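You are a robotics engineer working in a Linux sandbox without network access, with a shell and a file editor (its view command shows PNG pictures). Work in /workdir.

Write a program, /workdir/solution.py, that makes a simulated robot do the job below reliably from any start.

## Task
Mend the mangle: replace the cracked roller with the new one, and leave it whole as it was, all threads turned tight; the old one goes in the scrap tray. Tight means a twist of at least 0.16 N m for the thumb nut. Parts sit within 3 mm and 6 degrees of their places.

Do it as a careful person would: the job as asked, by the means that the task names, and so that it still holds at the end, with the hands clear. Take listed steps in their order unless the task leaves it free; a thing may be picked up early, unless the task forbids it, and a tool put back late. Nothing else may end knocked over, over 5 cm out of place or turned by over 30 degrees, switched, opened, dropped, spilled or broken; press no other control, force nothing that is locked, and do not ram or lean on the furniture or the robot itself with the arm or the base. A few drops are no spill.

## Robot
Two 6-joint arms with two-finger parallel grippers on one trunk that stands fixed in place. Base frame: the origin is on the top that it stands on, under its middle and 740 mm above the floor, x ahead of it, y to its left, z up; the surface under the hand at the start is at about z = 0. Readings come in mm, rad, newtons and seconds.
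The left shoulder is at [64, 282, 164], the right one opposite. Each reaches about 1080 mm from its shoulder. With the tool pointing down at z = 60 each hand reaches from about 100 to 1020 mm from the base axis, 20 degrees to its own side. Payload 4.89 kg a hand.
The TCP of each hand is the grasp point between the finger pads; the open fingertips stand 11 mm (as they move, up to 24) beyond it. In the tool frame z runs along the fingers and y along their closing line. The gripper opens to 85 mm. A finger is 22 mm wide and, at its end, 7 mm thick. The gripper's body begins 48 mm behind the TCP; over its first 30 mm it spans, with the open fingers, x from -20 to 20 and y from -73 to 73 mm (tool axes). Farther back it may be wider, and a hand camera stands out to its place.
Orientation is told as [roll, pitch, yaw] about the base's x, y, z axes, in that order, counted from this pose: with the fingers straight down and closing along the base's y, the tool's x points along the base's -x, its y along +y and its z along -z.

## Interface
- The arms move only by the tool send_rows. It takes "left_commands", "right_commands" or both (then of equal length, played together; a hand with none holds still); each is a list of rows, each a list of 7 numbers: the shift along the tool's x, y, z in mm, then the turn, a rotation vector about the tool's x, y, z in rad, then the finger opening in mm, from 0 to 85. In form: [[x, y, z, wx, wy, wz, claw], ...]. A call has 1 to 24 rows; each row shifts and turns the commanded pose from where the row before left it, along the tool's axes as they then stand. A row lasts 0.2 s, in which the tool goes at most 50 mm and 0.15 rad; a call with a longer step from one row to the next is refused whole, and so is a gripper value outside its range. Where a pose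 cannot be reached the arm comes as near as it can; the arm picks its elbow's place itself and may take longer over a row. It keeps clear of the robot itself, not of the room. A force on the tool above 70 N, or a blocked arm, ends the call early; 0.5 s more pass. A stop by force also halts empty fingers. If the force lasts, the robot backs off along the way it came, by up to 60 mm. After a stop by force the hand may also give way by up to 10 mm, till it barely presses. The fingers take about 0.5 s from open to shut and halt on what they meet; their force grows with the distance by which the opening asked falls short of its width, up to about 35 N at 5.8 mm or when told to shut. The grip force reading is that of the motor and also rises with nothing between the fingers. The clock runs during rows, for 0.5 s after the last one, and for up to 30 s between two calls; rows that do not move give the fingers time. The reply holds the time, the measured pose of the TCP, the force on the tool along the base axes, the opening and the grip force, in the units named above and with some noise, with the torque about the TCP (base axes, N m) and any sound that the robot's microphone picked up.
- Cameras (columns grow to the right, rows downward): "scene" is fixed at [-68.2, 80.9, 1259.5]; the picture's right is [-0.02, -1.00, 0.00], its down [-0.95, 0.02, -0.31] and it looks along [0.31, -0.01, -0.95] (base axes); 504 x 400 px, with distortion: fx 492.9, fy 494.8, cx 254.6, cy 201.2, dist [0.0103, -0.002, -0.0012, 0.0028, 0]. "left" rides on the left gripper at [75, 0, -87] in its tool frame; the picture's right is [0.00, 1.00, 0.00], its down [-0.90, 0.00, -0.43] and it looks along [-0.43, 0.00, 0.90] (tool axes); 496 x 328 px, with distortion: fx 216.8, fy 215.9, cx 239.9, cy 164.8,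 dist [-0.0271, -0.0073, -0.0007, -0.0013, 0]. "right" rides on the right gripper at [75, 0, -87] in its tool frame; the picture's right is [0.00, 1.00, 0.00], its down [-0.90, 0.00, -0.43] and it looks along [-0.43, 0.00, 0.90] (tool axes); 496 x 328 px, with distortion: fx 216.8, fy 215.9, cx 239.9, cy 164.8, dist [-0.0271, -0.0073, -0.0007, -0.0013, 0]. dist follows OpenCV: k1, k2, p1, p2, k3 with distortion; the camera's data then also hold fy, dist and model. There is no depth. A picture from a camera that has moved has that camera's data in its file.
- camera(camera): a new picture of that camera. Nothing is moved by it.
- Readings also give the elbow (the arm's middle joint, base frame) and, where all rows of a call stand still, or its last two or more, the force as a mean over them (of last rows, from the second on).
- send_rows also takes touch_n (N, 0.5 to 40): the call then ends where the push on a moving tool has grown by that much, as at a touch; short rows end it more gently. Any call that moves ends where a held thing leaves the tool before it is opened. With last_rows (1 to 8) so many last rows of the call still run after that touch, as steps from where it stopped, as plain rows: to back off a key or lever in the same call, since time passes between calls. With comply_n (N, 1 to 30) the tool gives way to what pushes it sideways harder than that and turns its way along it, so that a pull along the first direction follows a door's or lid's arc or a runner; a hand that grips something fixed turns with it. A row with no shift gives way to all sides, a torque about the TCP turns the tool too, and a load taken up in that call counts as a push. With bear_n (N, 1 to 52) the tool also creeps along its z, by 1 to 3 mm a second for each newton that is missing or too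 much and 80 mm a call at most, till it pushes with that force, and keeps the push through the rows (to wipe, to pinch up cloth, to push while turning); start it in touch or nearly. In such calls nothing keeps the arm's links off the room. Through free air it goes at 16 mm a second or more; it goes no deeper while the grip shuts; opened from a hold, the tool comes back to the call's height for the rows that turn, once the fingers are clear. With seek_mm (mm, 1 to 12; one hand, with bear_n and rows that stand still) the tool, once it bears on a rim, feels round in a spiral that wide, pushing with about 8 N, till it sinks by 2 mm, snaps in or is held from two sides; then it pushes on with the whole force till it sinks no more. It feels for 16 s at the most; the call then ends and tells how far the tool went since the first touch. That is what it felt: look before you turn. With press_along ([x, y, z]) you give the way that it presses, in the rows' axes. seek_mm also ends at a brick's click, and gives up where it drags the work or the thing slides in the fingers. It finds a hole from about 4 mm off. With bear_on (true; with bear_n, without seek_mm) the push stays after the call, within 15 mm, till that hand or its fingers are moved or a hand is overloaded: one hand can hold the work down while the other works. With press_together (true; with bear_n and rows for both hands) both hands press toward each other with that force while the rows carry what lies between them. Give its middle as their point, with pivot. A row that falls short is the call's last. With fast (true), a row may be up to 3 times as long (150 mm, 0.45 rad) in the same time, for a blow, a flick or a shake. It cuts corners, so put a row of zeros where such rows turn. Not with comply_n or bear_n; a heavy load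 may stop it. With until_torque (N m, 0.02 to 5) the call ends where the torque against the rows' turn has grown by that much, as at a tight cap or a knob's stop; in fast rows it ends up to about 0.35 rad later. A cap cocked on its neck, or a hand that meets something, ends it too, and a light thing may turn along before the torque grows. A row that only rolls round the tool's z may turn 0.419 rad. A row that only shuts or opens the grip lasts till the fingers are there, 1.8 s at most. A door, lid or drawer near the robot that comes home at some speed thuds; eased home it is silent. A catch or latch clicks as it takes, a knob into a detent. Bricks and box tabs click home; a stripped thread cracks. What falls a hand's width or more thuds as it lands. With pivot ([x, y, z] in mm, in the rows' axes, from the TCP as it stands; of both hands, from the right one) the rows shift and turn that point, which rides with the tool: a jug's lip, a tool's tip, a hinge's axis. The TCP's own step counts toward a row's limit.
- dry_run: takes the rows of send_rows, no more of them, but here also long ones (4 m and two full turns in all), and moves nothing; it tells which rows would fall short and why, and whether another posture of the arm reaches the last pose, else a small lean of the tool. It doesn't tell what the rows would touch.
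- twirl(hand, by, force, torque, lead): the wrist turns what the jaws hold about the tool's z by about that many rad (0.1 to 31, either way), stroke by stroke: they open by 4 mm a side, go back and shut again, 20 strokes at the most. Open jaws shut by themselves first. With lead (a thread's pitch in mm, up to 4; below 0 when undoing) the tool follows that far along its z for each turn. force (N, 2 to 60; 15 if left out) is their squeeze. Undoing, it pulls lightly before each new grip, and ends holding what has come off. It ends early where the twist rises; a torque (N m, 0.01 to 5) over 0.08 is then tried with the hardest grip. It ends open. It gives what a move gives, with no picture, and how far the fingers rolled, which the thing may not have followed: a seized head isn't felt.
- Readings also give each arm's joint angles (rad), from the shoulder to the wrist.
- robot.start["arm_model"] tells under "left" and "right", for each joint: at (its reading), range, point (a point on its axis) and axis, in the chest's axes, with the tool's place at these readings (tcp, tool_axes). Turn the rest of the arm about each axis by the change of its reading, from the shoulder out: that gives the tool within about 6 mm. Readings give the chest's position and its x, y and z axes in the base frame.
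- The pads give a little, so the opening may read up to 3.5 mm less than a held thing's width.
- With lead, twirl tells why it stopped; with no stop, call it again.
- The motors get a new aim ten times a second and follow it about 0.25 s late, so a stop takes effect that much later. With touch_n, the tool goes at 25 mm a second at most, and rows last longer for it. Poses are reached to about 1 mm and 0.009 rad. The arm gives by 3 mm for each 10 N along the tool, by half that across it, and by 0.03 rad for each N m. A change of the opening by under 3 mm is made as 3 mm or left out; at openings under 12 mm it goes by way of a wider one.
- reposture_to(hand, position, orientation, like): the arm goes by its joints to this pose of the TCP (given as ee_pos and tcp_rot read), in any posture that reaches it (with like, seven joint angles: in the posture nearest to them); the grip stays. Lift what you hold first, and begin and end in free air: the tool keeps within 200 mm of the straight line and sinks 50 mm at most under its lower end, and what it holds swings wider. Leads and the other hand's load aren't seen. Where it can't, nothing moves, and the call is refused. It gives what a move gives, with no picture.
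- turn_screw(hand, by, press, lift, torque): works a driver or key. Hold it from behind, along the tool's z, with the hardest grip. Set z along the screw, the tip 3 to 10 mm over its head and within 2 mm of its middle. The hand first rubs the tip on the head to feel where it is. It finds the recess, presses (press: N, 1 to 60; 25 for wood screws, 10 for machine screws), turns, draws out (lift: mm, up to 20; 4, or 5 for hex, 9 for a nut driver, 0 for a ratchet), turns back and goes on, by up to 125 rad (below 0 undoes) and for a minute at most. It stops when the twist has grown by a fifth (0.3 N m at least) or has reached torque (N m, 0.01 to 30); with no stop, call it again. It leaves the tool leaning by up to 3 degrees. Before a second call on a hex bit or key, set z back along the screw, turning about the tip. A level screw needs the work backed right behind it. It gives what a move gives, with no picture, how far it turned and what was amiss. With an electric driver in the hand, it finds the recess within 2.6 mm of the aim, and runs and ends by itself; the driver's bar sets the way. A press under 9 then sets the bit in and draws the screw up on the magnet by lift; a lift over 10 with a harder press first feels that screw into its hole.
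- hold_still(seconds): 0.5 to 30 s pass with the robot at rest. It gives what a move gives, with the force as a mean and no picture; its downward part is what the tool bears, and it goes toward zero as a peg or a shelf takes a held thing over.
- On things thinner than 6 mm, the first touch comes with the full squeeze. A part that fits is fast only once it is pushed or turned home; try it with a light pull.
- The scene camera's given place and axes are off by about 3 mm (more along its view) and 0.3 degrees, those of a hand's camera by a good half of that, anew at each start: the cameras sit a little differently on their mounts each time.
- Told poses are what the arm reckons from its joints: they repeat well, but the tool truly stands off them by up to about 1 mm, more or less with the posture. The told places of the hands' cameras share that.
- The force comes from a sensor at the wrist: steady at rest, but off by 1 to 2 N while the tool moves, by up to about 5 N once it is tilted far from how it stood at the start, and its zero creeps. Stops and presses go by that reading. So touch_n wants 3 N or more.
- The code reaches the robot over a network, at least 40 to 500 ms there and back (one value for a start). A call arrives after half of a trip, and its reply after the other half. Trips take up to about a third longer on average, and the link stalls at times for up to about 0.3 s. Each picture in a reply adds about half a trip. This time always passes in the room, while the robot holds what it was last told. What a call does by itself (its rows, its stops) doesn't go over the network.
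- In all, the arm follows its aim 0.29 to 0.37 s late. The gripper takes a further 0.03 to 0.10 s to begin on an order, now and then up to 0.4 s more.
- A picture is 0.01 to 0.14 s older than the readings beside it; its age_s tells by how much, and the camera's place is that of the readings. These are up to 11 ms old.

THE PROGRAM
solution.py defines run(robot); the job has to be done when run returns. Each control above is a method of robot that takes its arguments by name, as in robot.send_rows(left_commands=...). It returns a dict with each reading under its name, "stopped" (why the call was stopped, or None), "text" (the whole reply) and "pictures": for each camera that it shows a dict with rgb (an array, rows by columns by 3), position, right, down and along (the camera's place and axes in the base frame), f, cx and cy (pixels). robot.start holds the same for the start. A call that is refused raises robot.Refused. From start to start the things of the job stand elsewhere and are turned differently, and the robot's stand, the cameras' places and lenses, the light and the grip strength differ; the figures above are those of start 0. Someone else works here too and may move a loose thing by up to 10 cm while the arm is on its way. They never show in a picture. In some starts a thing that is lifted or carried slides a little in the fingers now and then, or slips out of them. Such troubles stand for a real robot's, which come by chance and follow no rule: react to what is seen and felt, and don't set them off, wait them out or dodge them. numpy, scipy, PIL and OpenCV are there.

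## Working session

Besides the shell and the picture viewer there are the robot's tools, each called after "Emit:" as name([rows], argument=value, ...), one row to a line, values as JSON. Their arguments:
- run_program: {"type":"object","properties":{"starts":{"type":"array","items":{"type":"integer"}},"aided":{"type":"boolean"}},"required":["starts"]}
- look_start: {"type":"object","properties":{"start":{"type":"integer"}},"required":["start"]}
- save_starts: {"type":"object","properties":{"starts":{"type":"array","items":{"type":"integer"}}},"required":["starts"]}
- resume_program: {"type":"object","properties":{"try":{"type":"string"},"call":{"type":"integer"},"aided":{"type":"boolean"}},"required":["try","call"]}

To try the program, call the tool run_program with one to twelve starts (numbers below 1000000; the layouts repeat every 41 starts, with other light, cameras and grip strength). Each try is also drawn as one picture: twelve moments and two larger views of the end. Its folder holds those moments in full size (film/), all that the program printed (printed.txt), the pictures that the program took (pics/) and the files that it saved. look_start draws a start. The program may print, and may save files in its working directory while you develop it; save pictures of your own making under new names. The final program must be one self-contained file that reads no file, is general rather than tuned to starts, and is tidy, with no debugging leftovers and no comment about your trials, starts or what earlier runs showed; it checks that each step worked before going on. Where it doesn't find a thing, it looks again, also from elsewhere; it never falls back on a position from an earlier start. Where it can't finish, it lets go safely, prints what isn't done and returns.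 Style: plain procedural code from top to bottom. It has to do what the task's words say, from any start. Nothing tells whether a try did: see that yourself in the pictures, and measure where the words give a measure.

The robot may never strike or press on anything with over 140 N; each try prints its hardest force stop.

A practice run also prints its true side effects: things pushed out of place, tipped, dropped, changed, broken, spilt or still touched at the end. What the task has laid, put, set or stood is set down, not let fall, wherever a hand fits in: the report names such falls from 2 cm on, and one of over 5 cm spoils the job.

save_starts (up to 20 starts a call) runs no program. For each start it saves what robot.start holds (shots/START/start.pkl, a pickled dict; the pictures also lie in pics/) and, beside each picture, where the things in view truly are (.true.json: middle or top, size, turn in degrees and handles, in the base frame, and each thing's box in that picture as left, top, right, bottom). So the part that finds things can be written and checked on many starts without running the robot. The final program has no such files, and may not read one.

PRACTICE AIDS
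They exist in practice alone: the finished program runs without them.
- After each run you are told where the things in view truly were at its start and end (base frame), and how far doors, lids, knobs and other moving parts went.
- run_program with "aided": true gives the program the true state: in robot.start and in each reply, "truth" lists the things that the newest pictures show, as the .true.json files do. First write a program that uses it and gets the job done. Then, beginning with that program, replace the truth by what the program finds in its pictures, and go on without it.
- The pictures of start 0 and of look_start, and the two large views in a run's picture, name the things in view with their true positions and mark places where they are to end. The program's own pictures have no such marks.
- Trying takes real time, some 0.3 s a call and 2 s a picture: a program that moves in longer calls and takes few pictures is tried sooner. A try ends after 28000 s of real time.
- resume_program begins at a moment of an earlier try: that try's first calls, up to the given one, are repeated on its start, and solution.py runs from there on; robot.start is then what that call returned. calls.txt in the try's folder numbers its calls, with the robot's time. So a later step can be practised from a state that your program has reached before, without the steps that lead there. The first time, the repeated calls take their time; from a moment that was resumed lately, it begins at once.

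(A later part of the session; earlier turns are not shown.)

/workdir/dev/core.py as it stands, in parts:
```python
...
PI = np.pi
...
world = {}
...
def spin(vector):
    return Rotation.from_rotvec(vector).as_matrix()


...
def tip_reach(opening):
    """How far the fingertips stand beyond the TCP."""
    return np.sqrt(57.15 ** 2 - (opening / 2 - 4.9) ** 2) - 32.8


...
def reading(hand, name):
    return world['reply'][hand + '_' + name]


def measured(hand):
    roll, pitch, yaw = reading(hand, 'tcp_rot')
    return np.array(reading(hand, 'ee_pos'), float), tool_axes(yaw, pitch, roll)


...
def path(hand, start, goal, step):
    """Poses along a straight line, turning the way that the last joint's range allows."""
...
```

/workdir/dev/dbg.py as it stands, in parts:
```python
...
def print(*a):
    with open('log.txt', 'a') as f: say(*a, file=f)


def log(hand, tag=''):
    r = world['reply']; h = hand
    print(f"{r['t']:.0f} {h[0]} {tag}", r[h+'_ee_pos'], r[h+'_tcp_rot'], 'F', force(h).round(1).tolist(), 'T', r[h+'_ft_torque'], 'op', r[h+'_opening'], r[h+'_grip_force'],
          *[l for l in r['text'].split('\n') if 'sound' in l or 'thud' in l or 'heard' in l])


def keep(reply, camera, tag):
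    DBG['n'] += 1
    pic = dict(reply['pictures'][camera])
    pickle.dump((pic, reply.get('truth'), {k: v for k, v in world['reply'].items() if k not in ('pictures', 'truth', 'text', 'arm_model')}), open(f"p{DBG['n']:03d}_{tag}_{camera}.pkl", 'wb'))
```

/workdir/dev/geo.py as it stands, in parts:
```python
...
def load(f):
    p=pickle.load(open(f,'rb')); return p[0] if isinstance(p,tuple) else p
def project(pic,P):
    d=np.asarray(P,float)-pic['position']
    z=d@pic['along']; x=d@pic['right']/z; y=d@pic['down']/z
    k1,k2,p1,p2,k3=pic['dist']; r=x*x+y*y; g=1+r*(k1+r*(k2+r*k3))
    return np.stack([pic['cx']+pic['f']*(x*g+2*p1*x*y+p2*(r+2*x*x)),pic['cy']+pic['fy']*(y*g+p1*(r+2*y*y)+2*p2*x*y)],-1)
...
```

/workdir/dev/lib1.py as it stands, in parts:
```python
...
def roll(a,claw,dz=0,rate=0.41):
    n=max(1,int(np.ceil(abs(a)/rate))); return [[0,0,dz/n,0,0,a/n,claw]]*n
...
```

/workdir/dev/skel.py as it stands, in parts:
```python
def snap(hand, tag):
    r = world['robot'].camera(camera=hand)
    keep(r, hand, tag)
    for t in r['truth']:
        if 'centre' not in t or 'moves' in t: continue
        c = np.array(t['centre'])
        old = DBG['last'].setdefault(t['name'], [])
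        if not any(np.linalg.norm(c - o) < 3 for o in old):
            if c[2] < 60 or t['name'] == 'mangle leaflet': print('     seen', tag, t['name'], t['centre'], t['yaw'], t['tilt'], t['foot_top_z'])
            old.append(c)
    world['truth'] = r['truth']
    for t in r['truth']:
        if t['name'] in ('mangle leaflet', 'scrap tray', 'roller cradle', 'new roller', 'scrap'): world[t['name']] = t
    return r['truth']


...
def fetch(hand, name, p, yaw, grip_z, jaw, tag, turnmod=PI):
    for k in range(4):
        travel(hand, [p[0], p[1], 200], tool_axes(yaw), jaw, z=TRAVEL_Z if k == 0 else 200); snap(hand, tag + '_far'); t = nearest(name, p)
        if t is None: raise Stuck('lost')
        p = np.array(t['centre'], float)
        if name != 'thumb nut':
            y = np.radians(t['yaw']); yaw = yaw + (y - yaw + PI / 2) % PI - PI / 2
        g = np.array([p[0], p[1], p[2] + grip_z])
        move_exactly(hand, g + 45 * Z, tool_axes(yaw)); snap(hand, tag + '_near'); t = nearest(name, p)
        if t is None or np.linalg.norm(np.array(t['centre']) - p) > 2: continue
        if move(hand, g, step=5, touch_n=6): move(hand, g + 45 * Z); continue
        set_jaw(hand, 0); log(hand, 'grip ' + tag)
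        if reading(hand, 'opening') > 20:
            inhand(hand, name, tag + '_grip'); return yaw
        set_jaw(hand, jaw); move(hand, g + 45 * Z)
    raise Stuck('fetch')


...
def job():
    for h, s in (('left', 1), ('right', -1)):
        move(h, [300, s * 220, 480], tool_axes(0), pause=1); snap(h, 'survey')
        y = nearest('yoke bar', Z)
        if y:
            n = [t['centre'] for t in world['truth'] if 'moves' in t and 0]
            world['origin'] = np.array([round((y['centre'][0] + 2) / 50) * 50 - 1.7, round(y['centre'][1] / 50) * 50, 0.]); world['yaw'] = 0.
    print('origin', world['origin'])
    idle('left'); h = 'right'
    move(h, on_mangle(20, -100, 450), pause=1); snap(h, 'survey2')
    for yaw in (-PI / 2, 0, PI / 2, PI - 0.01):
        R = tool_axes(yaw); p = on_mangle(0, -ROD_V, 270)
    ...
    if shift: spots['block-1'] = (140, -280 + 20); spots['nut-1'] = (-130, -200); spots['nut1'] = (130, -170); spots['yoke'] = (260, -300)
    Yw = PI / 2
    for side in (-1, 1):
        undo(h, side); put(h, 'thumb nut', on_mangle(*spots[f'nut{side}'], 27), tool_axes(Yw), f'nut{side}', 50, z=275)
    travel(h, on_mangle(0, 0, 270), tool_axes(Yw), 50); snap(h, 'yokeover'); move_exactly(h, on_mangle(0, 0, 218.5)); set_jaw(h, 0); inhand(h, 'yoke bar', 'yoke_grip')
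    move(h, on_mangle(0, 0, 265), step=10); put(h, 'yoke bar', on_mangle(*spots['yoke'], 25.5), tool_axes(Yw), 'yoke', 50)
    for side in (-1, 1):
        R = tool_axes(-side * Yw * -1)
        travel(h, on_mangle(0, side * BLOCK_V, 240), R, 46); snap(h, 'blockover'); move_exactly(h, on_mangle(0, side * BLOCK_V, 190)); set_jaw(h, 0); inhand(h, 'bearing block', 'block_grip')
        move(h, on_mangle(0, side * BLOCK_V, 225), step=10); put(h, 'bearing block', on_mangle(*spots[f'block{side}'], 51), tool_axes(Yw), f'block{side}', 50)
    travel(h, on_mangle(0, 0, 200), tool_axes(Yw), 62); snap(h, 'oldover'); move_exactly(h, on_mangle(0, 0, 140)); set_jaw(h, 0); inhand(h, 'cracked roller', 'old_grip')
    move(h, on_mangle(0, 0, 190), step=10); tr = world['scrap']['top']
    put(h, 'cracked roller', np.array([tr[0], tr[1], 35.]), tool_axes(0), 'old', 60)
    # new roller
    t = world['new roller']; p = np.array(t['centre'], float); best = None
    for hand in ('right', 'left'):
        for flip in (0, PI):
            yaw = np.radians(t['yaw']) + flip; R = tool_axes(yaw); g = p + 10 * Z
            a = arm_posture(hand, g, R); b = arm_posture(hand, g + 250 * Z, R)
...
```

View /workdir/dev/v.png

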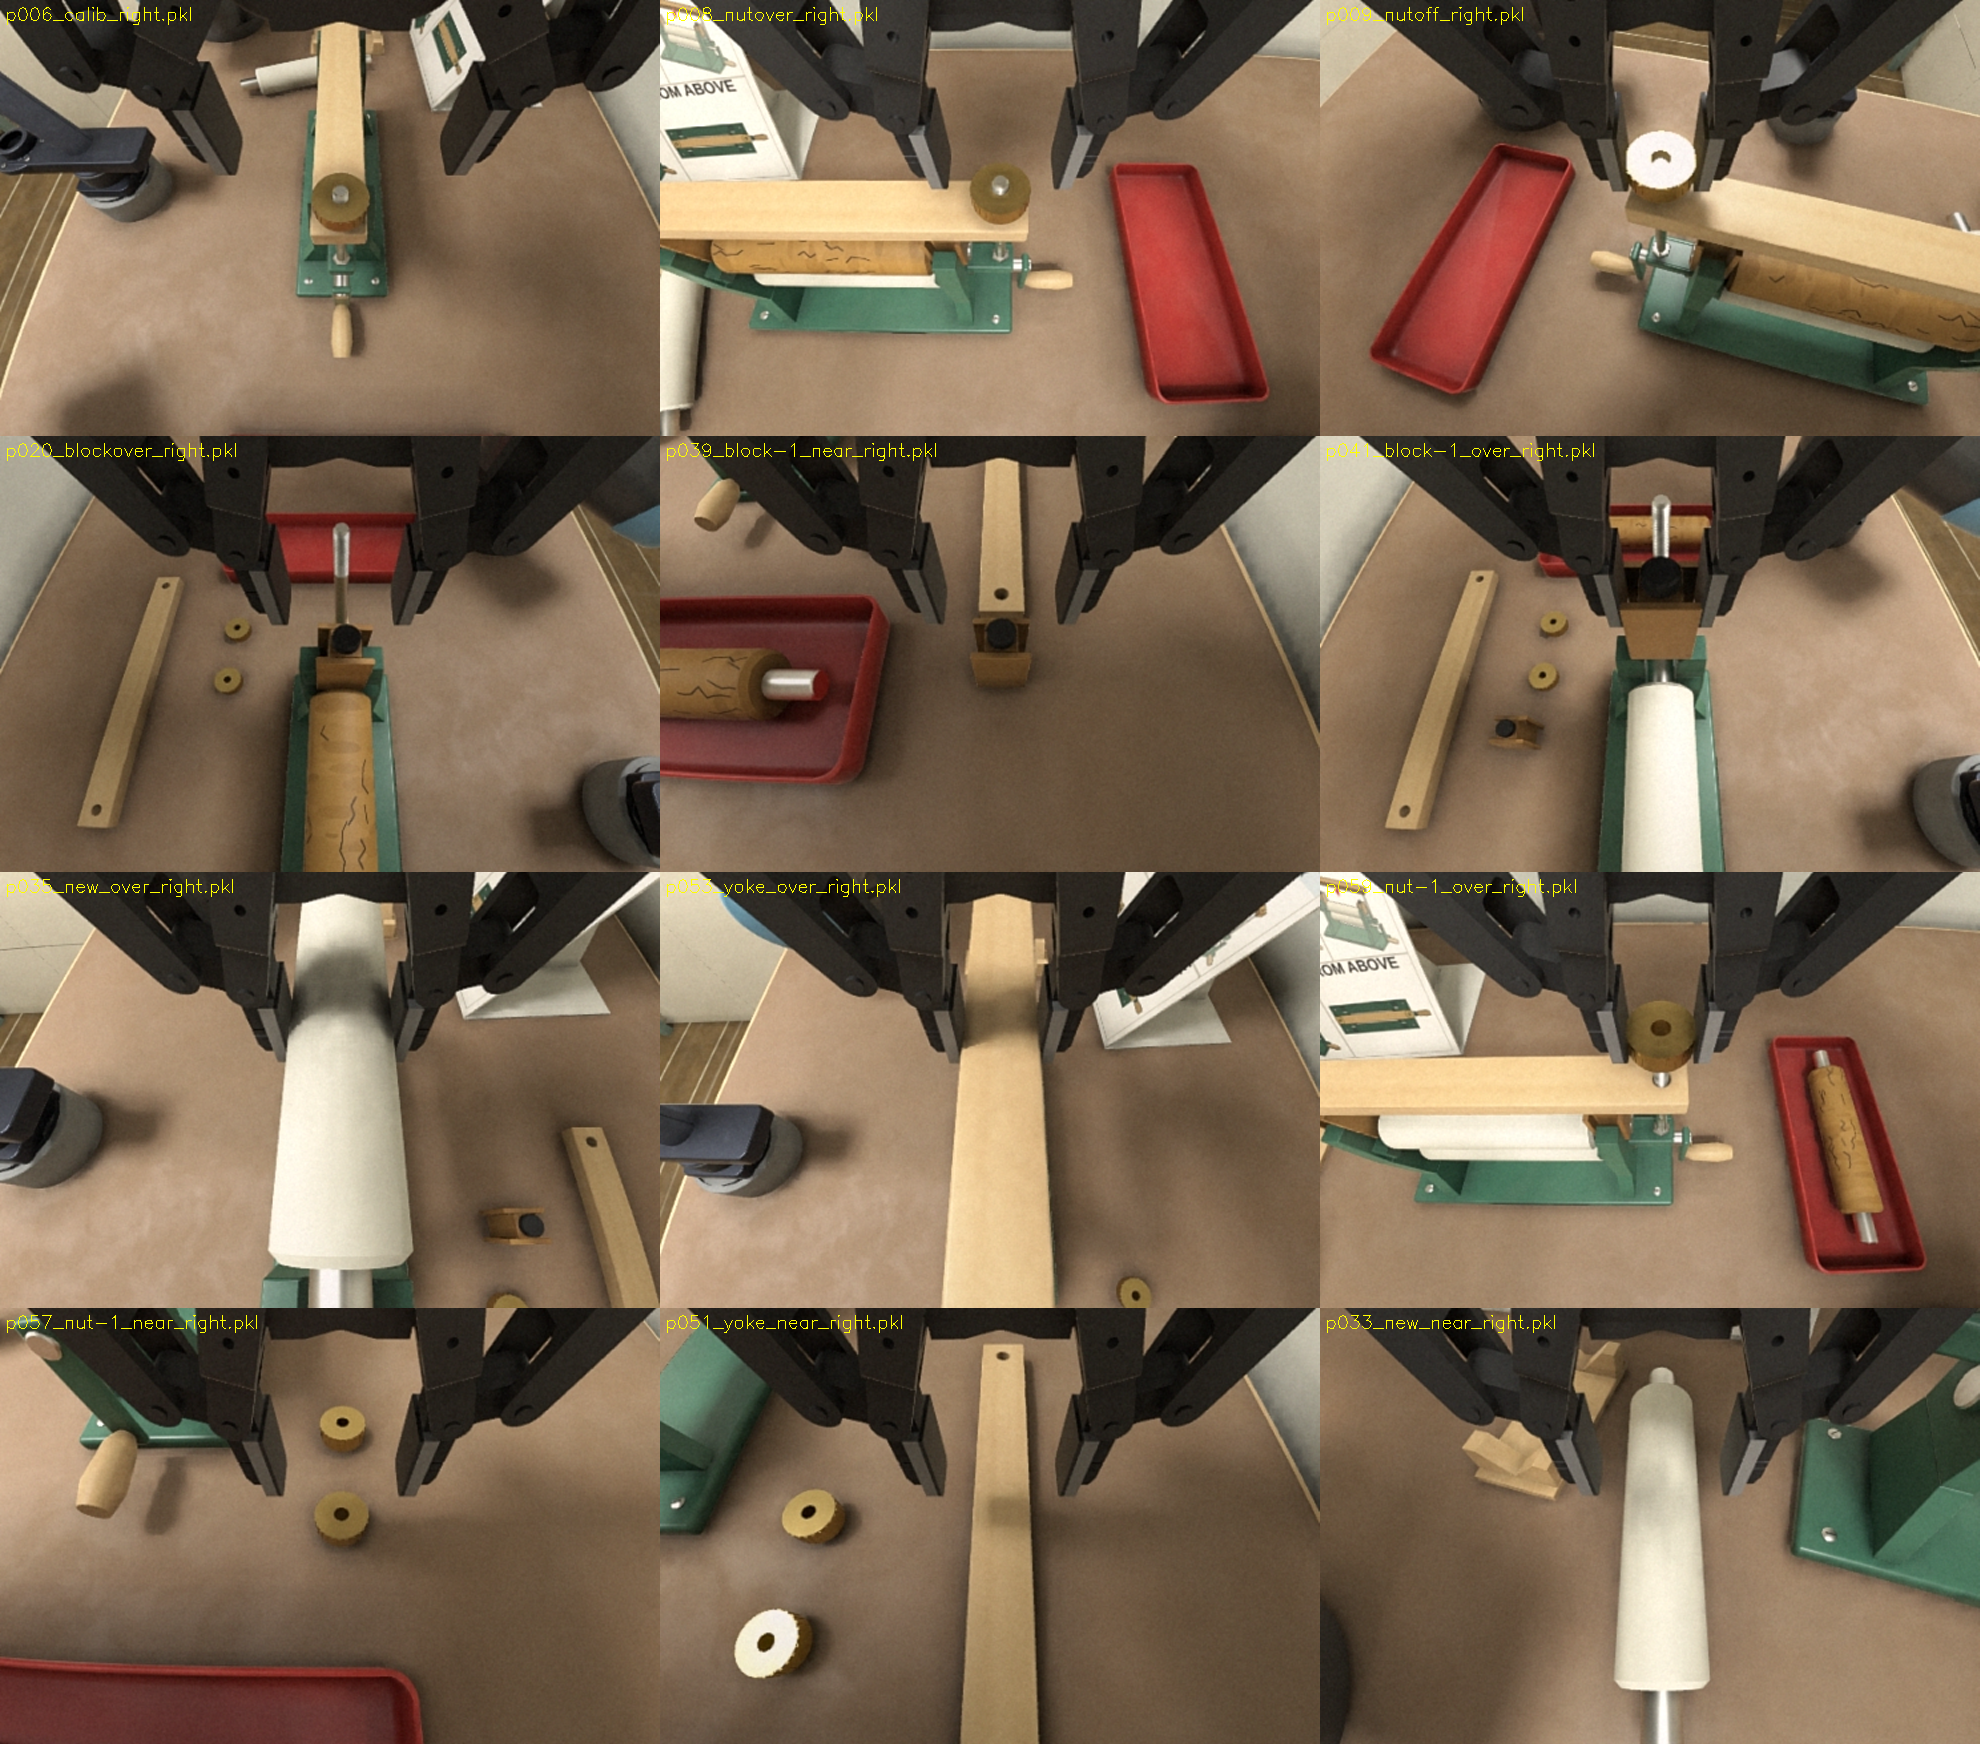

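```bash
cd /workdir; cat > dev/cstat.py <<'E'
import sys,glob,pickle; sys.path.insert(0,'dev')
import numpy as np,cv2
from geo import project
rng=np.random.default_rng(0)
def feats(rgb):
    l=np.log(cv2.GaussianBlur(rgb.astype(np.float32),(0,0),0.8)+6)
    return np.dstack([l[...,0]-l[...,1],l[...,1]-l[...,2],l[...,1]])
def tableref(pic,f):
    h,w=f.shape[:2]
    g=f[:int(h*0.55)].reshape(-1,3)[::3]
    g=g[(g[:,0]>0.08)&(g[:,0]<0.5)&(g[:,2]>3.9)&(g[:,1]<0.55)]
    return np.median(g,0)
S={}; refs=[]
for fn in sorted(glob.glob('runs/01[56]_*/p*.pkl')):
    if not any(k in fn for k in ('survey','far','near','put','blockover','oldover')): continue
    pic,truth,rd=pickle.load(open(fn,'rb')); f=feats(pic['rgb']); ref=tableref(pic,f); refs.append((fn.split('/')[1],ref))
    def add(name,P):
        uv=project(pic,P); ok=(uv[:,0]>1)&(uv[:,0]<494)&(uv[:,1]>1)&(uv[:,1]<185)&((P-pic['position'])@pic['along']>50)
        u=uv[ok].round().astype(int); S.setdefault(name,[]).append(f[u[:,1],u[:,0]]-ref)
    for t in truth:
        if 'size' not in t or 'centre' not in t: continue
        c=np.array(t['centre']); y=np.radians(t['yaw']); R=np.array([[np.cos(y),-np.sin(y),0],[np.sin(y),np.cos(y),0],[0,0,1]])
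        n=t['name']
        if c[2]>60 and n not in('cracked roller','mangle leaflet'): continue
        if n=='thumb nut': a=rng.uniform(0,7,30); L=np.c_[10*np.cos(a),10*np.sin(a),rng.uniform(-4,8,30)]
        elif n=='bearing block': L=np.c_[rng.choice([-10,10],30),rng.uniform(-11,11,30),rng.uniform(-22,10,30)]
        elif n=='yoke bar': L=np.c_[rng.uniform(-125,125,30),rng.uniform(-11,11,30),rng.uniform(-4,8,30)]
        elif n=='new roller' or (n=='cracked roller' and c[2]<60): L=np.c_[rng.uniform(-80,80,30),rng.uniform(-15,15,30),np.zeros(30)]
        elif n=='roller cradle': L=np.c_[rng.uniform(-60,60,30),rng.uniform(-22,22,30),np.full(30,-8)]
        elif n=='scrap tray': L=np.c_[rng.choice([-45,45],30),rng.uniform(-130,130,30),np.full(30,0)]
        elif n=='mangle leaflet': L=np.c_[rng.uniform(-180,180,30),rng.uniform(-30,30,30),rng.uniform(-100,0,30)]
        else: continue
        add(n,c+L@R.T)
        if n=='thumb nut': a=rng.uniform(0,7,30); add('table',c*[1,1,0]+np.c_[33*np.cos(a),33*np.sin(a),0*a])
        if n=='scrap tray':
            add('table',c*[1,1,0]+np.c_[rng.uniform(-100,100,30),rng.uniform(-200,-100,30),np.zeros(30)])
            add('green',c*[1,1,0]+[-20,345,10]+np.c_[rng.choice([-44,44],30),rng.uniform(-80,80,30),np.zeros(30)])
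W=900; im=np.full((W,2*W,3),255,np.uint8)
col=dict(zip(['table','thumb nut','bearing block','yoke bar','new roller','cracked roller','roller cradle','scrap tray','mangle leaflet','green'],[(0,0,0),(0,200,200),(0,80,255),(255,0,255),(255,100,0),(0,0,140),(200,150,255),(0,0,255),(150,150,150),(0,160,0)]))
allp=[]
for k,v in S.items():
    v=np.vstack(v); print(k,len(v),'\n',np.percentile(v,[3,25,50,75,97],axis=0).T.round(2))
    allp+=[(k,x) for x in v[rng.permutation(len(v))[:2500]]]
for i in rng.permutation(len(allp)):
    k,x=allp[i]
    cv2.circle(im,(int((x[0]+0.7)*600),int(W-(x[1]+0.4)*600)),1,col[k],-1)
    cv2.circle(im,(W+int((x[2]+1.5)*300),int(W-(x[1]+0.4)*600)),1,col[k],-1)
for i,k in enumerate(col): cv2.putText(im,k,(10,20+20*i),0,0.6,col[k],2)
for t in np.arange(-0.6,0.8,0.2): cv2.putText(im,f'{t:.1f}',(int((t+0.7)*600)-10,W-5),0,0.4,(0,0,0))
for t in np.arange(-0.2,1.1,0.2): cv2.putText(im,f'{t:.1f}',(W-30,int(W-(t+0.4)*600)),0,0.4,(0,0,0))
for t in np.arange(-1,1.5,0.5): cv2.putText(im,f'{t:.1f}',(W+int((t+1.5)*300)-10,W-5),0,0.4,(0,0,0))
cv2.imwrite('dev/v.png',im)
for r in sorted(set(r for r,_ in refs)):
    a=np.array([x for q,x in refs if q==r]); print(r,a.mean(0).round(2),a.std(0).round(3))
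E
python3 dev/cstat.py
```

```text
new roller 2362 
 [[-0.21 -0.17 -0.16 -0.15  0.04]
 [-0.21 -0.14 -0.12 -0.11  0.13]
 [-0.23  0.43  0.53  0.6   0.69]]
scrap tray 1426 
 [[-0.03  0.27  0.41  0.53  0.87]
 [-0.22 -0.19 -0.17 -0.08  0.04]
 [-1.45 -0.72 -0.41 -0.14  0.22]]
table 7505 
 [[-0.04 -0.01 -0.    0.    0.02]
 [-0.07 -0.03 -0.02 -0.    0.03]
 [-0.27 -0.05  0.04  0.11  0.28]]
green 1347 
 [[-0.55 -0.5  -0.46 -0.4  -0.03]
 [-0.11 -0.05  0.    0.02  0.09]
 [-0.71 -0.57 -0.45  0.05  0.3 ]]
thumb nut 7104 
 [[-0.23 -0.05 -0.02 -0.    0.02]
 [-0.24  0.22  0.27  0.31  0.35]
 [-0.19  0.05  0.21  0.45  0.96]]
yoke bar 1968 
 [[-0.05 -0.02 -0.02 -0.    0.01]
 [ 0.05  0.08  0.11  0.12  0.15]
 [-0.02  0.15  0.33  0.43  0.53]]
mangle leaflet 37 
 [[-0.29 -0.15 -0.12 -0.11 -0.03]
 [-0.14 -0.11 -0.09 -0.06  0.02]
 [-0.65 -0.12  0.1   0.23  0.58]]
bearing block 2980 
 [[-0.18 -0.01  0.09  0.13  0.17]
 [-0.18 -0.    0.22  0.28  0.38]
 [-1.3  -0.76 -0.43 -0.25  0.1 ]]
roller cradle 603 
 [[-0.2  -0.05 -0.03 -0.01  0.02]
 [-0.24  0.04  0.07  0.09  0.14]
 [ 0.03  0.31  0.41  0.45  0.65]]
cracked roller 1040 
 [[-0.03  0.03  0.09  0.11  0.14]
 [-0.04  0.16  0.29  0.34  0.39]
 [-0.5  -0.17 -0.04  0.1   0.35]]
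015_start1 [0.21 0.23 4.75] [0.023 0.016 0.142]
015_start14 [0.17 0.21 4.74] [0.012 0.016 0.169]
015_start33 [0.22 0.28 4.73] [0.008 0.01  0.12 ]
015_start5 [0.2  0.31 4.91] [0.004 0.012 0.143]
016_start10 [0.22 0.28 4.84] [0.013 0.018 0.169]
016_start11 [0.27 0.29 4.77] [0.015 0.014 0.164]
016_start12 [0.23 0.28 4.82] [0.013 0.017 0.115]
016_start13 [0.24 0.29 4.84] [0.011 0.01  0.132]
016_start15 [0.2  0.27 4.73] [0.008 0.016 0.164]
016_start17 [0.22 0.27 4.77] [0.017 0.011 0.151]
016_start19 [0.19 0.21 4.64] [0.009 0.009 0.125]
016_start2 [0.26 0.31 4.7 ] [0.011 0.012 0.125]
016_start3 [0.2  0.25 4.69] [0.012 0.015 0.124]
016_start4 [0.19 0.24 4.9 ] [0.017 0.008 0.102]
016_start6 [0.24 0.29 4.68] [0.006 0.01  0.111]
016_start8 [0.22 0.25 4.55] [0.008 0.012 0.146]
```

View /workdir/dev/v.png

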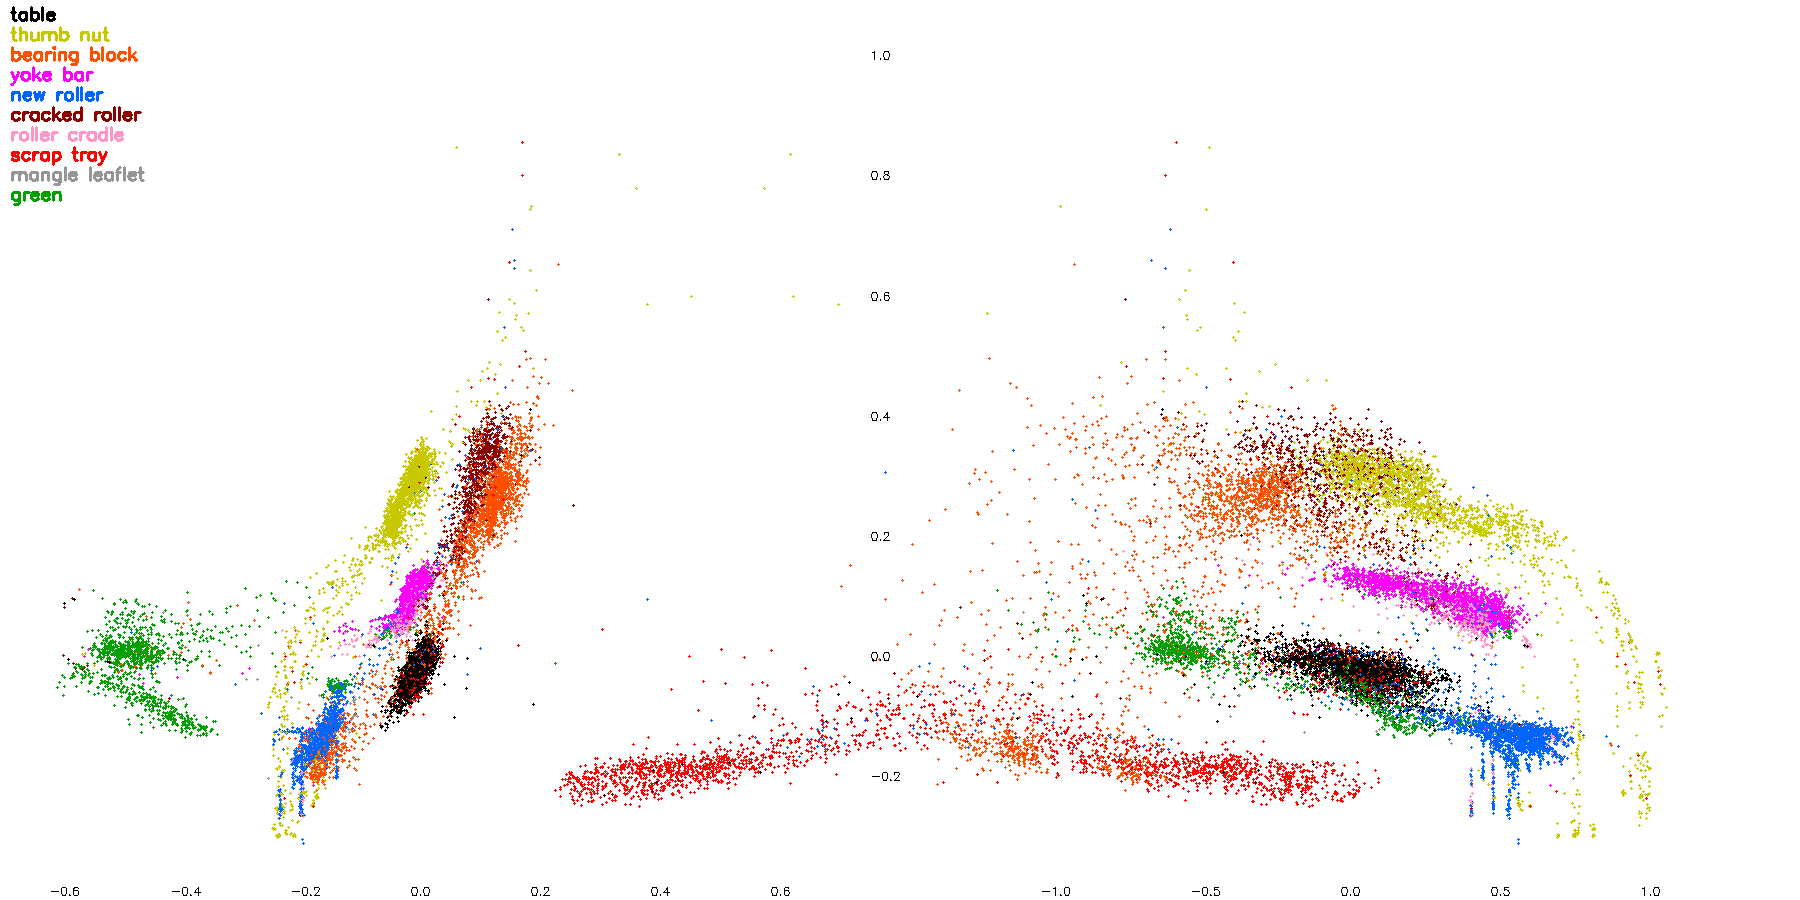

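```bash
cd /workdir; cat > dev/t_fing.py <<'E'
import sys,pickle; sys.path.insert(0,'dev')
from core import *
from geo import project
rows=[]
for fn in ['runs/016_start3/p003_survey2_right.pkl','runs/016_start6/p001_survey_left.pkl']:
    pic,truth,rd=pickle.load(open(fn,'rb')); h=fn.split('_')[-1][:-4]; world['reply']=rd
    p,R=measured(h); half=reading(h,'opening')/2; print(half, R.T@(pic['position']-p))
    k=4; im=cv2.resize((255*(pic['rgb'][:,:,::-1]/255.)**0.6).astype(np.uint8),None,fx=k,fy=k,interpolation=cv2.INTER_CUBIC)
    for s in (-1,1):
        for x in (-11,11):
            for y in (half,half+7):
                for z in (10.5,-27):
                    u=(project(pic,p+R@[x,s*y,z])+0.5)*k; cv2.circle(im,tuple(u.astype(int)),2,(0,0,255),-1)
    rows.append(im[160*k:])
cv2.imwrite('dev/v.png',np.vstack(rows))
E
python3 dev/t_fing.py
```

```text
42.55 [ 75.          -1.17319788 -86.5978268 ]
42.65 [ 75.52544872   0.1        -87.3512255 ]
```

View /workdir/dev/v.png

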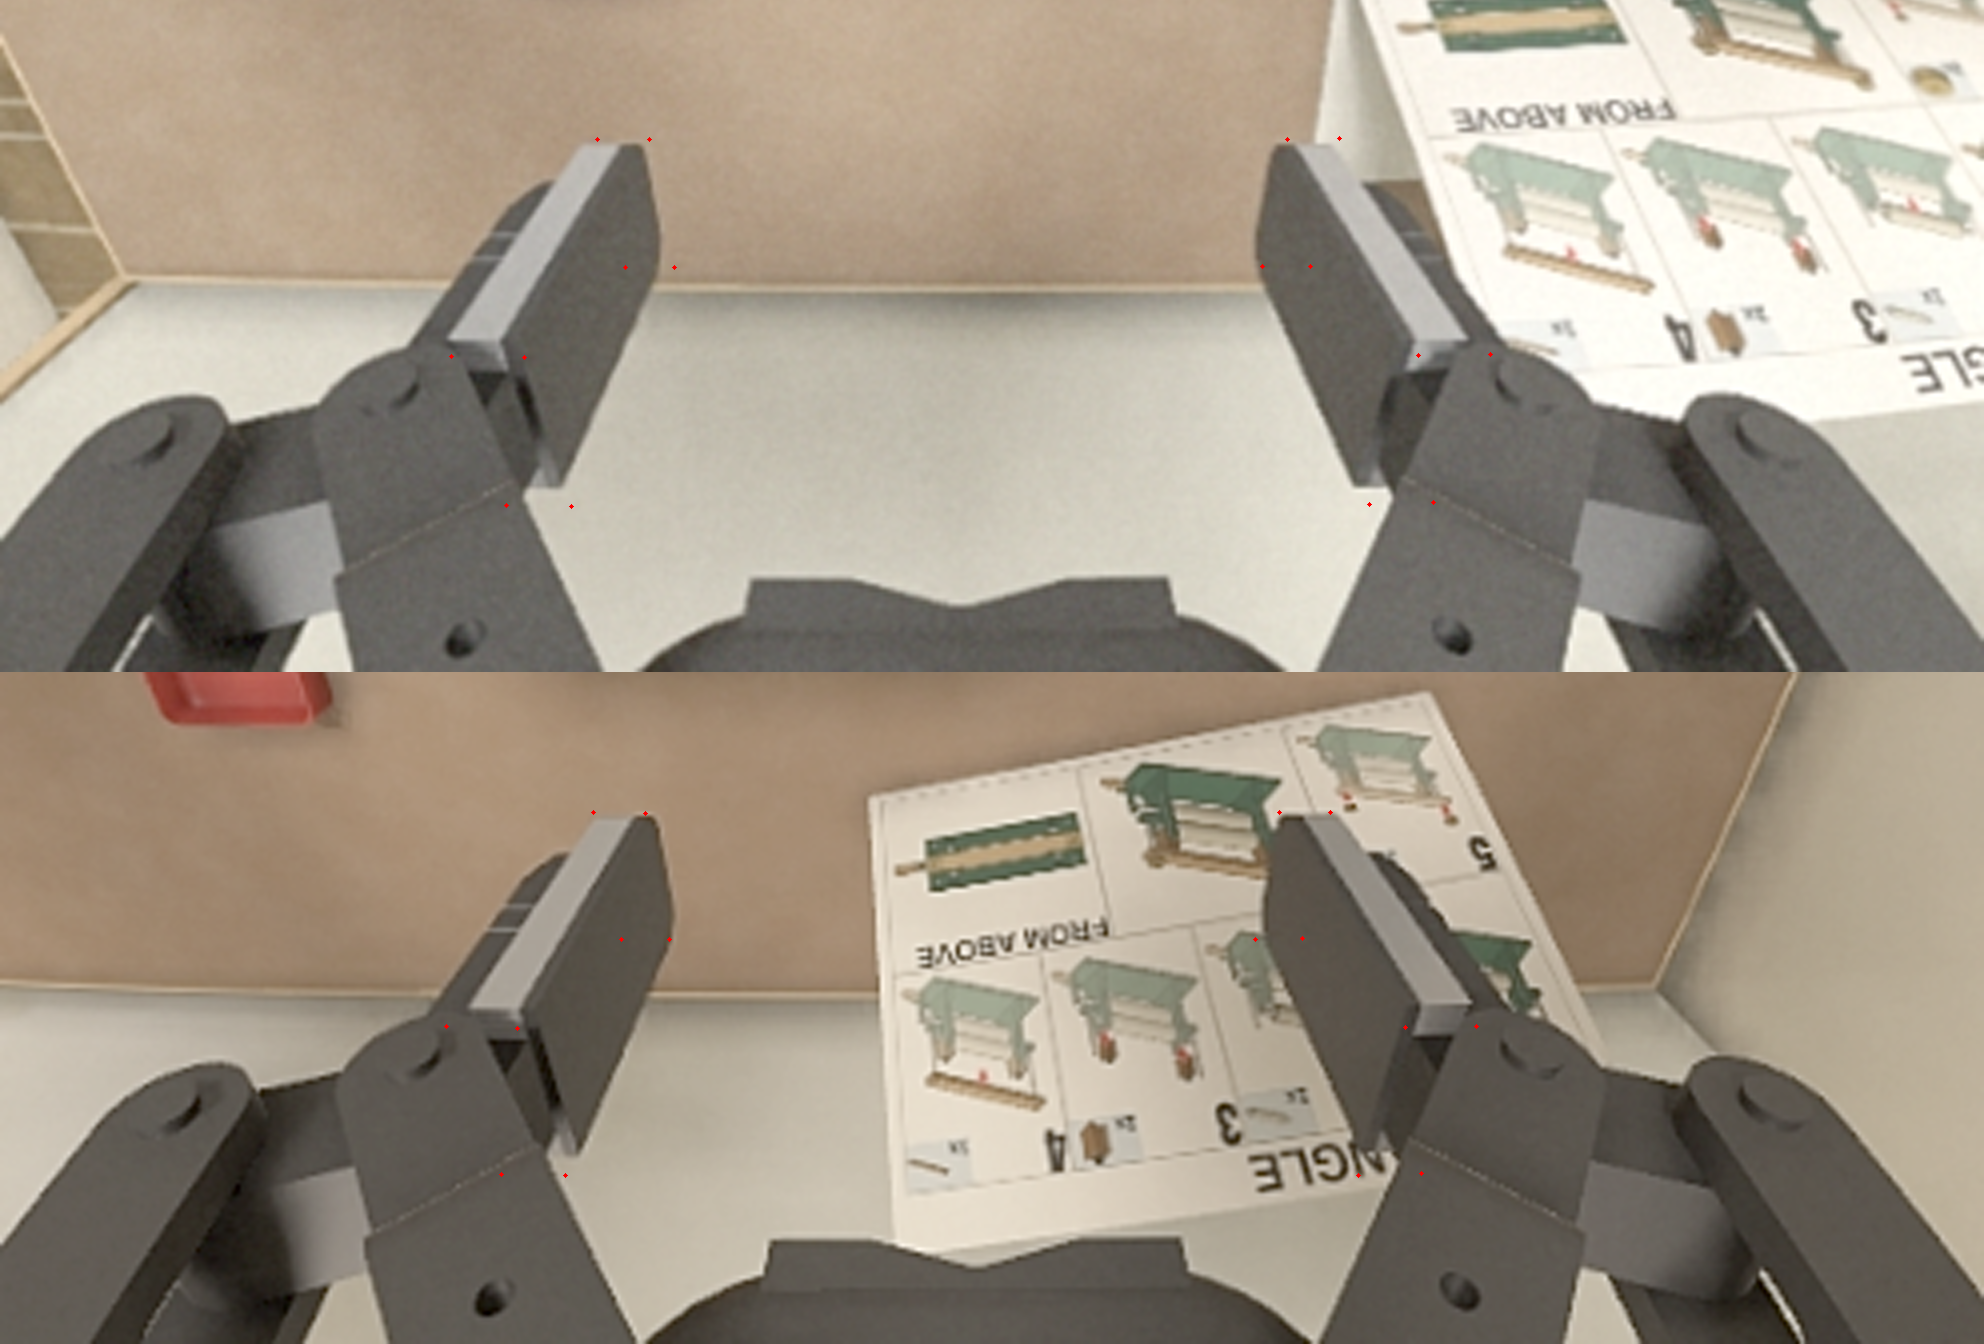

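```bash
cd /workdir; cat > dev/vis.py <<'E'


# ---------------------------------------------------------------- pictures

# Colours relative to the table's: log(R/G), log(G/B), log(brightness).
COLOURS = {
    'table': [(0, 0, -0.3), (0, -0.01, 0), (-0.03, -0.06, 0.25), (0, 0.02, -0.7)],
    'wood': [(0, 0.13, 0), (-0.02, 0.09, 0.35), (-0.04, 0.05, 0.5), (-0.1, 0.04, 0.6)],
    'brass': [(0, 0.32, 0), (-0.04, 0.24, 0.45), (-0.12, 0.14, 0.8), (0.04, 0.48, -0.3)],
    'orange': [(0.12, 0.28, -0.3), (0.08, 0.18, -0.1), (0.16, 0.38, -0.7), (0.09, 0.17, -0.8)],
    'cream': [(-0.16, -0.12, 0.55), (-0.14, -0.09, 0.1)],
    'glare': [(-0.22, -0.22, 0.85), (-0.22, -0.05, 0.9)],
    'grey': [(-0.17, -0.15, -0.6), (-0.35, -0.45, -0.4), (-0.45, -0.35, 0.2)],
    'black': [(-0.17, -0.15, -1.2), (-0.08, -0.05, -1.4)],
    'green': [(-0.5, 0, -0.55), (-0.38, -0.1, 0.15), (-0.3, 0.05, -0.7)],
    'red': [(0.25, -0.2, -0.1), (0.5, -0.17, -0.5), (0.75, -0.1, -1.2)],
}


def colour_shares(rgb):
    """For each colour class, how far every pixel belongs to it."""
    red, green, blue = np.moveaxis(np.log(cv2.GaussianBlur(rgb, (0, 0), 0.8) + 6), -1, 0)
    tint = np.dstack([red - green, green - blue, green])
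    brown = tint[(np.abs(tint[..., 0] - 0.25) < 0.16) & (np.abs(tint[..., 1] - 0.27) < 0.17) & (green > 3.9)]
    table = np.median(brown, axis=0) if len(brown) > 500 else np.array([0.22, 0.27, 4.75])
    for _ in range(4):
        close = brown[np.linalg.norm(brown[:, :2] - table[:2], axis=1) < 0.05]
        table = np.median(close, axis=0) if len(close) > 200 else table
    scale = np.array([1.3, 1.0, 0.18], np.float32)
    tint = (tint - table.astype(np.float32)) * scale
    apart = np.stack([np.min([np.linalg.norm(tint - scale * np.float32(shade), axis=2) for shade in shades], axis=0)
                      for shades in COLOURS.values()])
    weight = np.exp((apart.min(axis=0) - apart) / 0.015)
    return dict(zip(COLOURS, weight / weight.sum(axis=0)))


def project(view, points):
    local = (points - view['position']) @ view['axes']
    return local[..., :2] / np.maximum(local[..., 2:], 1.0) * view['focal'] + view['centre']


def sample(image, pixels):
    """The image at these pixels; zero outside it."""
    flat = np.clip(pixels, -9, 2000).reshape(-1, 2).astype(np.float32)
    flat = np.pad(flat, ((0, -len(flat) % 1024), (0, 0))).reshape(-1, 1024, 2)
    values = cv2.remap(image, flat, None, cv2.INTER_LINEAR).reshape(-1, *image.shape[2:])
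    return values[:pixels.size // 2].reshape(pixels.shape[:-1] + image.shape[2:])


def fill_hull(image, view, points, value):
    if ((points - view['position']) @ view['axes'][:, 2]).min() > 5:
        hull = cv2.convexHull(np.clip(project(view, points), -4000, 4000).round().astype(np.int32))
        cv2.fillConvexPoly(image, hull, value)


def make_view(picture, hand, opening):
    """A picture without distortion, with its corrected camera pose and a mask of what the fingers leave free."""
    matrix = np.array([[picture['f'], 0, picture['cx']], [0, picture['fy'], picture['cy']], [0, 0, 1]])
    rgb = cv2.undistort(picture['rgb'].astype(np.float32), matrix, np.array(picture['dist'], float))
    told = np.column_stack([picture['right'], picture['down'], picture['along']])
    nominal, lens = world['mount'][hand]['nominal']
    R = told @ lens.T
    p = picture['position'] - R @ nominal
    position, axes = world['mount'][hand]['true']
    view = {'rgb': rgb, 'position': p + R @ position, 'axes': R @ axes, 'tool': (p, R),
            'focal': np.diag(matrix)[:2], 'centre': matrix[:2, 2]}
    mixed = rgb @ np.float32([[0.33, 1.2, 0], [0.34, -1.2, 1.2], [0.33, 0, -1.2]])
    view['mixed'] = cv2.GaussianBlur(mixed, (0, 0), 0.6)
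    free = cv2.erode((rgb.max(axis=2) > 0).astype(np.float32), np.ones((7, 7)), borderValue=0)
    half, tip = opening / 2, tip_reach(opening)
    finger = [(12, half + 0.5, tip + 1), (12, half + 8, tip + 1), (12, half + 17, tip - 14), (12, half + 0.5, tip - 38)]
    links = [(20, half + 4, tip - 40), (20, half + 36, tip - 40), (20, 12, -62), (20, 82, -62), (20, 82, -85), (20, 12, -85)]
    for piece in (finger, links, [(13, 0, -47), (13, 38, -47), (38, 0, -70), (38, 38, -70)]):
        for side in (-1, 1):
            corners = np.array([(sign * x, side * y, z) for x, y, z in piece for sign in (-1, 1)])
            fill_hull(free, view, p + corners @ R.T, 0)
    view['free'] = free
    return view


# ---------------------------------------------------------------- fitting outlines

def line(start, end, spacing=3.0):
    start, end = np.array(start, float), np.array(end, float)
    length = np.linalg.norm(end - start)
    count = int(min(length / spacing, 45)) + 1
    steps = (np.arange(count)[:, None] + 0.5) / count
    return np.hstack([start + steps * (end - start), np.tile((end - start) / length, (count, 1))])


def ring(centre, axis, radius):
    first, second = np.roll(axis, 1), np.roll(axis, 2)
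    angles = np.linspace(0, 2 * PI, int(12 + 2 * radius), endpoint=False)[:, None]
    return np.hstack([centre + radius * (np.cos(angles) * first + np.sin(angles) * second),
                      np.cos(angles) * second - np.sin(angles) * first])


def shape(bricks=(), drums=(), marks=()):
    """Edges and solids of bricks (centre, size), drums (centre, axis, radius, length) and further marks."""
    edges, solids = list(marks), []
    for centre, size in bricks:
        centre, half = np.array(centre, float), np.array(size) / 2
        for axis in np.eye(3):
            for first, second in ((1, 1), (1, -1), (-1, 1), (-1, -1)):
                middle = centre + half * (first * np.roll(axis, 1) + second * np.roll(axis, 2))
                edges.append(line(middle - half * axis, middle + half * axis))
        normals = np.vstack([np.eye(3), -np.eye(3)])
        solids.append((normals, normals @ centre + np.tile(half, 2) - 0.3))
    for centre, axis, radius, length in drums:
        edges += [ring(centre + end * axis * length / 2, axis, radius) for end in (-1, 1)]
        normals = np.vstack([axis, -axis, ring(0, axis, 1.0)[:, :3]])
        reach = np.r_[[length / 2 - 0.3] * 2, np.full(len(normals) - 2, 0.965 * radius)]
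        solids.append((normals, normals @ centre + reach))
    return {'edges': np.vstack(edges), 'solids': solids, 'drums': drums}


def seen_edges(model, eye):
    """The model's edge points, with their directions, that can be seen from eye (in its own axes)."""
    edges = [model['edges']]
    for centre, axis, radius, length in model['drums']:
        toward = eye - centre - axis * ((eye - centre) @ axis)
        near = radius / max(np.linalg.norm(toward), 1e-6)
        if near < 0.9:
            for side in (-1, 1):
                limb = centre + near * (near * toward + side * np.sqrt(1 - near ** 2) * np.cross(axis, toward))
                edges.append(line(limb - axis * length / 2, limb + axis * length / 2))
    edges = np.vstack(edges)
    for normals, offsets in model['solids']:
        rate = (eye - edges[:, :3]) @ normals.T
        cross = (offsets - edges[:, :3] @ normals.T) / np.where(np.abs(rate) < 1e-9, 1e-9, rate)
        enter, leave = np.where(rate < 0, cross, 0).max(axis=1), np.where(rate >= 0, cross, 1).min(axis=1)
        edges = edges[np.maximum(enter, 0) >= leave]
    return edges


def match_edges(view, model, pose, reach):
    """For each seen edge point: the Jacobian, the way to the nearest step in the picture, and how clear that is."""
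    p, R = pose
    edges = seen_edges(model, (view['position'] - p) @ R)
    pixels = project(view, p + edges[:, :3] @ R.T)
    keep = sample(view['free'], pixels) > 0.9
    edges, pixels = edges[keep], pixels[keep]
    if len(edges) == 0:
        return np.zeros((0, 6)), np.zeros(0), np.zeros(0)
    points = edges[:, :3]
    moved = [project(view, p + (points + 0.01 * step) @ R.T) - pixels
             for step in [edges[:, 3:], X, Y, Z, *(np.cross(axis, points) / 100 for axis in np.eye(3))]]
    along = moved[0] / np.maximum(np.linalg.norm(moved[0], axis=1, keepdims=True), 1e-9)
    across = along[:, ::-1] * [-1, 1]
    jacobian = np.stack([(step * across).sum(axis=1) for step in moved[1:]], axis=1) * np.repeat([100, 10000], 3)
    ways = np.arange(-reach - 1, reach + 1.01, 0.5)
    grid = pixels[:, None] + ways[:, None] * across[:, None]
    profile = sum(sample(view['mixed'], grid + shift * along[:, None]) for shift in (-1.2, 0, 1.2)) / 3
    slope = np.linalg.norm(profile[:, 2:] - profile[:, :-2], axis=2)
    clear = slope / (0.06 * profile[:, 1:-1, 0] + 4)
    clear = clear ** 2 / (1 + clear ** 2) * (sample(view['free'], grid[:, 1:-1]) > 0.9)
    peaks = (slope[:, 1:-1] >= slope[:, :-2]) & (slope[:, 1:-1] > slope[:, 2:])
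    merit = peaks * clear[:, 1:-1] * np.exp(-0.5 * (ways[2:-2] / (0.7 * reach)) ** 2)
    rows, best = np.arange(len(points)), merit.argmax(axis=1)
    before, top, after = (slope[rows, best + step] for step in range(3))
    way = ways[2:-2][best] + 0.25 * np.clip((after - before) / np.maximum(2 * top - before - after, 1e-6), -1, 1)
    return jacobian, way, clear[rows, best + 1] * peaks[rows, best]


def fit_pose(views, model, pose, slack, reaches=(5, 5, 4, 3, 2, 2, 2)):
    """Pull a model's outline onto the pictures' edges. slack is the doubt in mm and rad, in the model's axes.

    Returns the pose and the share of the outline that found an edge."""
    p, R = pose
    total, stiffness, share = np.zeros(6), np.diag(1 / np.maximum(slack, 1e-5) ** 2), 0.0
    for reach in reaches:
        jacobian, way, clear = (np.concatenate(column) for column in
                                zip(*[match_edges(view, model, (p, R), reach) for view in views]))
        if len(way) < 20:
            return pose, 0.0
        step = np.zeros(6)
        for tolerance in reach * np.array([1.0, 0.5, 0.3, 0.25]):
            weight = clear ** 2 / (1 + ((way - jacobian @ step) / tolerance) ** 2) ** 2 * min(1, 150 / len(way))
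            step = np.linalg.solve(jacobian.T @ (weight[:, None] * jacobian) + stiffness,
                                   jacobian.T @ (weight * way) - stiffness @ total)
        p, R, total = p + R @ step[:3], R @ spin(step[3:]), total + step
        share = np.mean(clear * np.exp(-0.5 * ((way - jacobian @ step) / 0.7) ** 2))
    return (p, R), share
E
cat > dev/tl.py <<'E'
# test helpers
import sys,glob,pickle,os,time
src=''.join(open(f'/workdir/dev/{n}.py').read() for n in os.environ.get('SRC','core vis').split())
exec(src)
np.set_printoptions(suppress=True,linewidth=200,precision=2)
def nominal_from(s,h):
    world['reply']=s; p,R=measured(h); pic=s['pictures'][h]
    return R.T@(pic['position']-p), R.T@np.column_stack([pic['right'],pic['down'],pic['along']])
def setup(n):
    s=pickle.load(open(f'/workdir/shots/{n}/start.pkl','rb'))
    world['mount']={h:{'nominal':nominal_from(s,h),'true':nominal_from(s,h)} for h in ('left','right')}
    return s
def overlay(view,model,pose,k=4,box=None,gam=0.7,col=(0,255,0),im=None):
    if im is None: im=cv2.resize((255*(view['rgb'][:,:,::-1].clip(0,255)/255.)**gam).astype(np.uint8),None,fx=k,fy=k,interpolation=cv2.INTER_CUBIC)
    p,R=pose; e=seen_edges(model,(view['position']-p)@R); u=project(view,p+e[:,:3]@R.T); fr=sample(view['free'],u)>0.9
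    for q,f in zip(u,fr): cv2.circle(im,tuple(((q+0.5)*k-0.5).round().astype(int).clip(-9999,9999).tolist()),1,col if f else (0,0,255),-1)
    if box:
        c=project(view,p); x,y=(c*k).astype(int); im=cv2.copyMakeBorder(im,box,box,box,box,0)
        x=int(np.clip(x,0,im.shape[1]-2*box)); y=int(np.clip(y,0,im.shape[0]-2*box)); im=im[y:y+2*box,x:x+2*box]
    return im
def montage(ims,n,out='/workdir/dev/v.png'):
    ims=list(ims)
    while len(ims)%n: ims.append(ims[0]*0)
    cv2.imwrite(out,np.vstack([np.hstack(ims[i:i+n]) for i in range(0,len(ims),n)]))
def label(im,t):
    im=np.ascontiguousarray(im); cv2.putText(im,t,(4,14),0,0.45,(0,255,255),1); return im
E
cat > dev/t1.py <<'E'
exec(open('/workdir/dev/tl.py').read())
for n in range(6):
    s=setup(n)
    for h in ('left','right'): print(n,h,world['mount'][h]['nominal'][0], Rotation.from_matrix(world['mount'][h]['nominal'][1]).as_euler('xyz',degrees=True), s['pictures'][h]['f'],s['pictures'][h]['dist']*10)
ims=[]
s=setup(3)
for t in ('p003','p008','p059','p035'):
    fn=glob.glob(f'runs/016_start3/{t}*')[0]; pic,tr,rd=pickle.load(open(fn,'rb')); v=make_view(pic,'right',rd['right_opening'])
    im=(255*(v['rgb'][:,:,::-1]/255.)**0.7).astype(np.uint8); im[v['free']<0.5]//=np.uint8([1,2,2]); 
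    t0=time.time(); sh=colour_shares(v['rgb']); print(time.time()-t0)
    pal=np.array([(60,60,60),(255,0,255),(0,220,220),(0,110,255),(255,200,150),(255,255,255),(130,130,130),(0,0,0),(0,160,0),(0,0,255)],float)
    ims+=[cv2.resize(im,None,fx=1.3,fy=1.3),cv2.resize((np.stack(list(sh.values()),-1)@pal).astype(np.uint8),None,fx=1.3,fy=1.3)]
montage(ims,2)
E
python3 dev/t1.py
```

```text
0 left [ 74.8  -1.  -87.3] [-25.53   0.05  90.03] 216.8 [-0.27 -0.07 -0.01 -0.01  0.  ]
0 right [ 75.4   1.2 -86. ] [-25.48  -0.04  90.1 ] 216.8 [-0.27 -0.07 -0.01 -0.01  0.  ]
1 left [ 75.4   0.3 -87.4] [-25.49   0.04  89.99] 216.8 [-0.27 -0.07 -0.01 -0.01  0.  ]
1 right [ 74.5   -0.45 -86.5 ] [-25.46   0.06  90.07] 216.8 [-0.27 -0.07 -0.01 -0.01  0.  ]
2 left [ 74.9  -0.8 -87.6] [-25.55  -0.    90.01] 216.8 [-0.27 -0.07 -0.01 -0.01  0.  ]
2 right [ 75.1   1.2 -86. ] [-25.46   0.    89.94] 216.8 [-0.27 -0.07 -0.01 -0.01  0.  ]
3 left [ 75.12   1.   -87.65] [-25.47  -0.08  90.03] 216.8 [-0.27 -0.07 -0.01 -0.01  0.  ]
3 right [ 75.  -1. -86.] [-25.56  -0.03  89.99] 216.8 [-0.27 -0.07 -0.01 -0.01  0.  ]
4 left [ 74.7    0.65 -87.7 ] [-25.46  -0.08  90.03] 216.8 [-0.27 -0.07 -0.01 -0.01  0.  ]
4 right [ 75.4  -0.7 -86.1] [-25.45  -0.03  90.05] 216.8 [-0.27 -0.07 -0.01 -0.01  0.  ]
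5 left [ 74.5   0.3 -87.4] [-25.49   0.04  89.94] 216.8 [-0.27 -0.07 -0.01 -0.01  0.  ]
5 right [ 76.3   0.  -85.8] [-25.54   0.07  89.86] 216.8 [-0.27 -0.07 -0.01 -0.01  0.  ]
0.14570164680480957
0.1282968521118164
0.12909841537475586
0.12298727035522461
```

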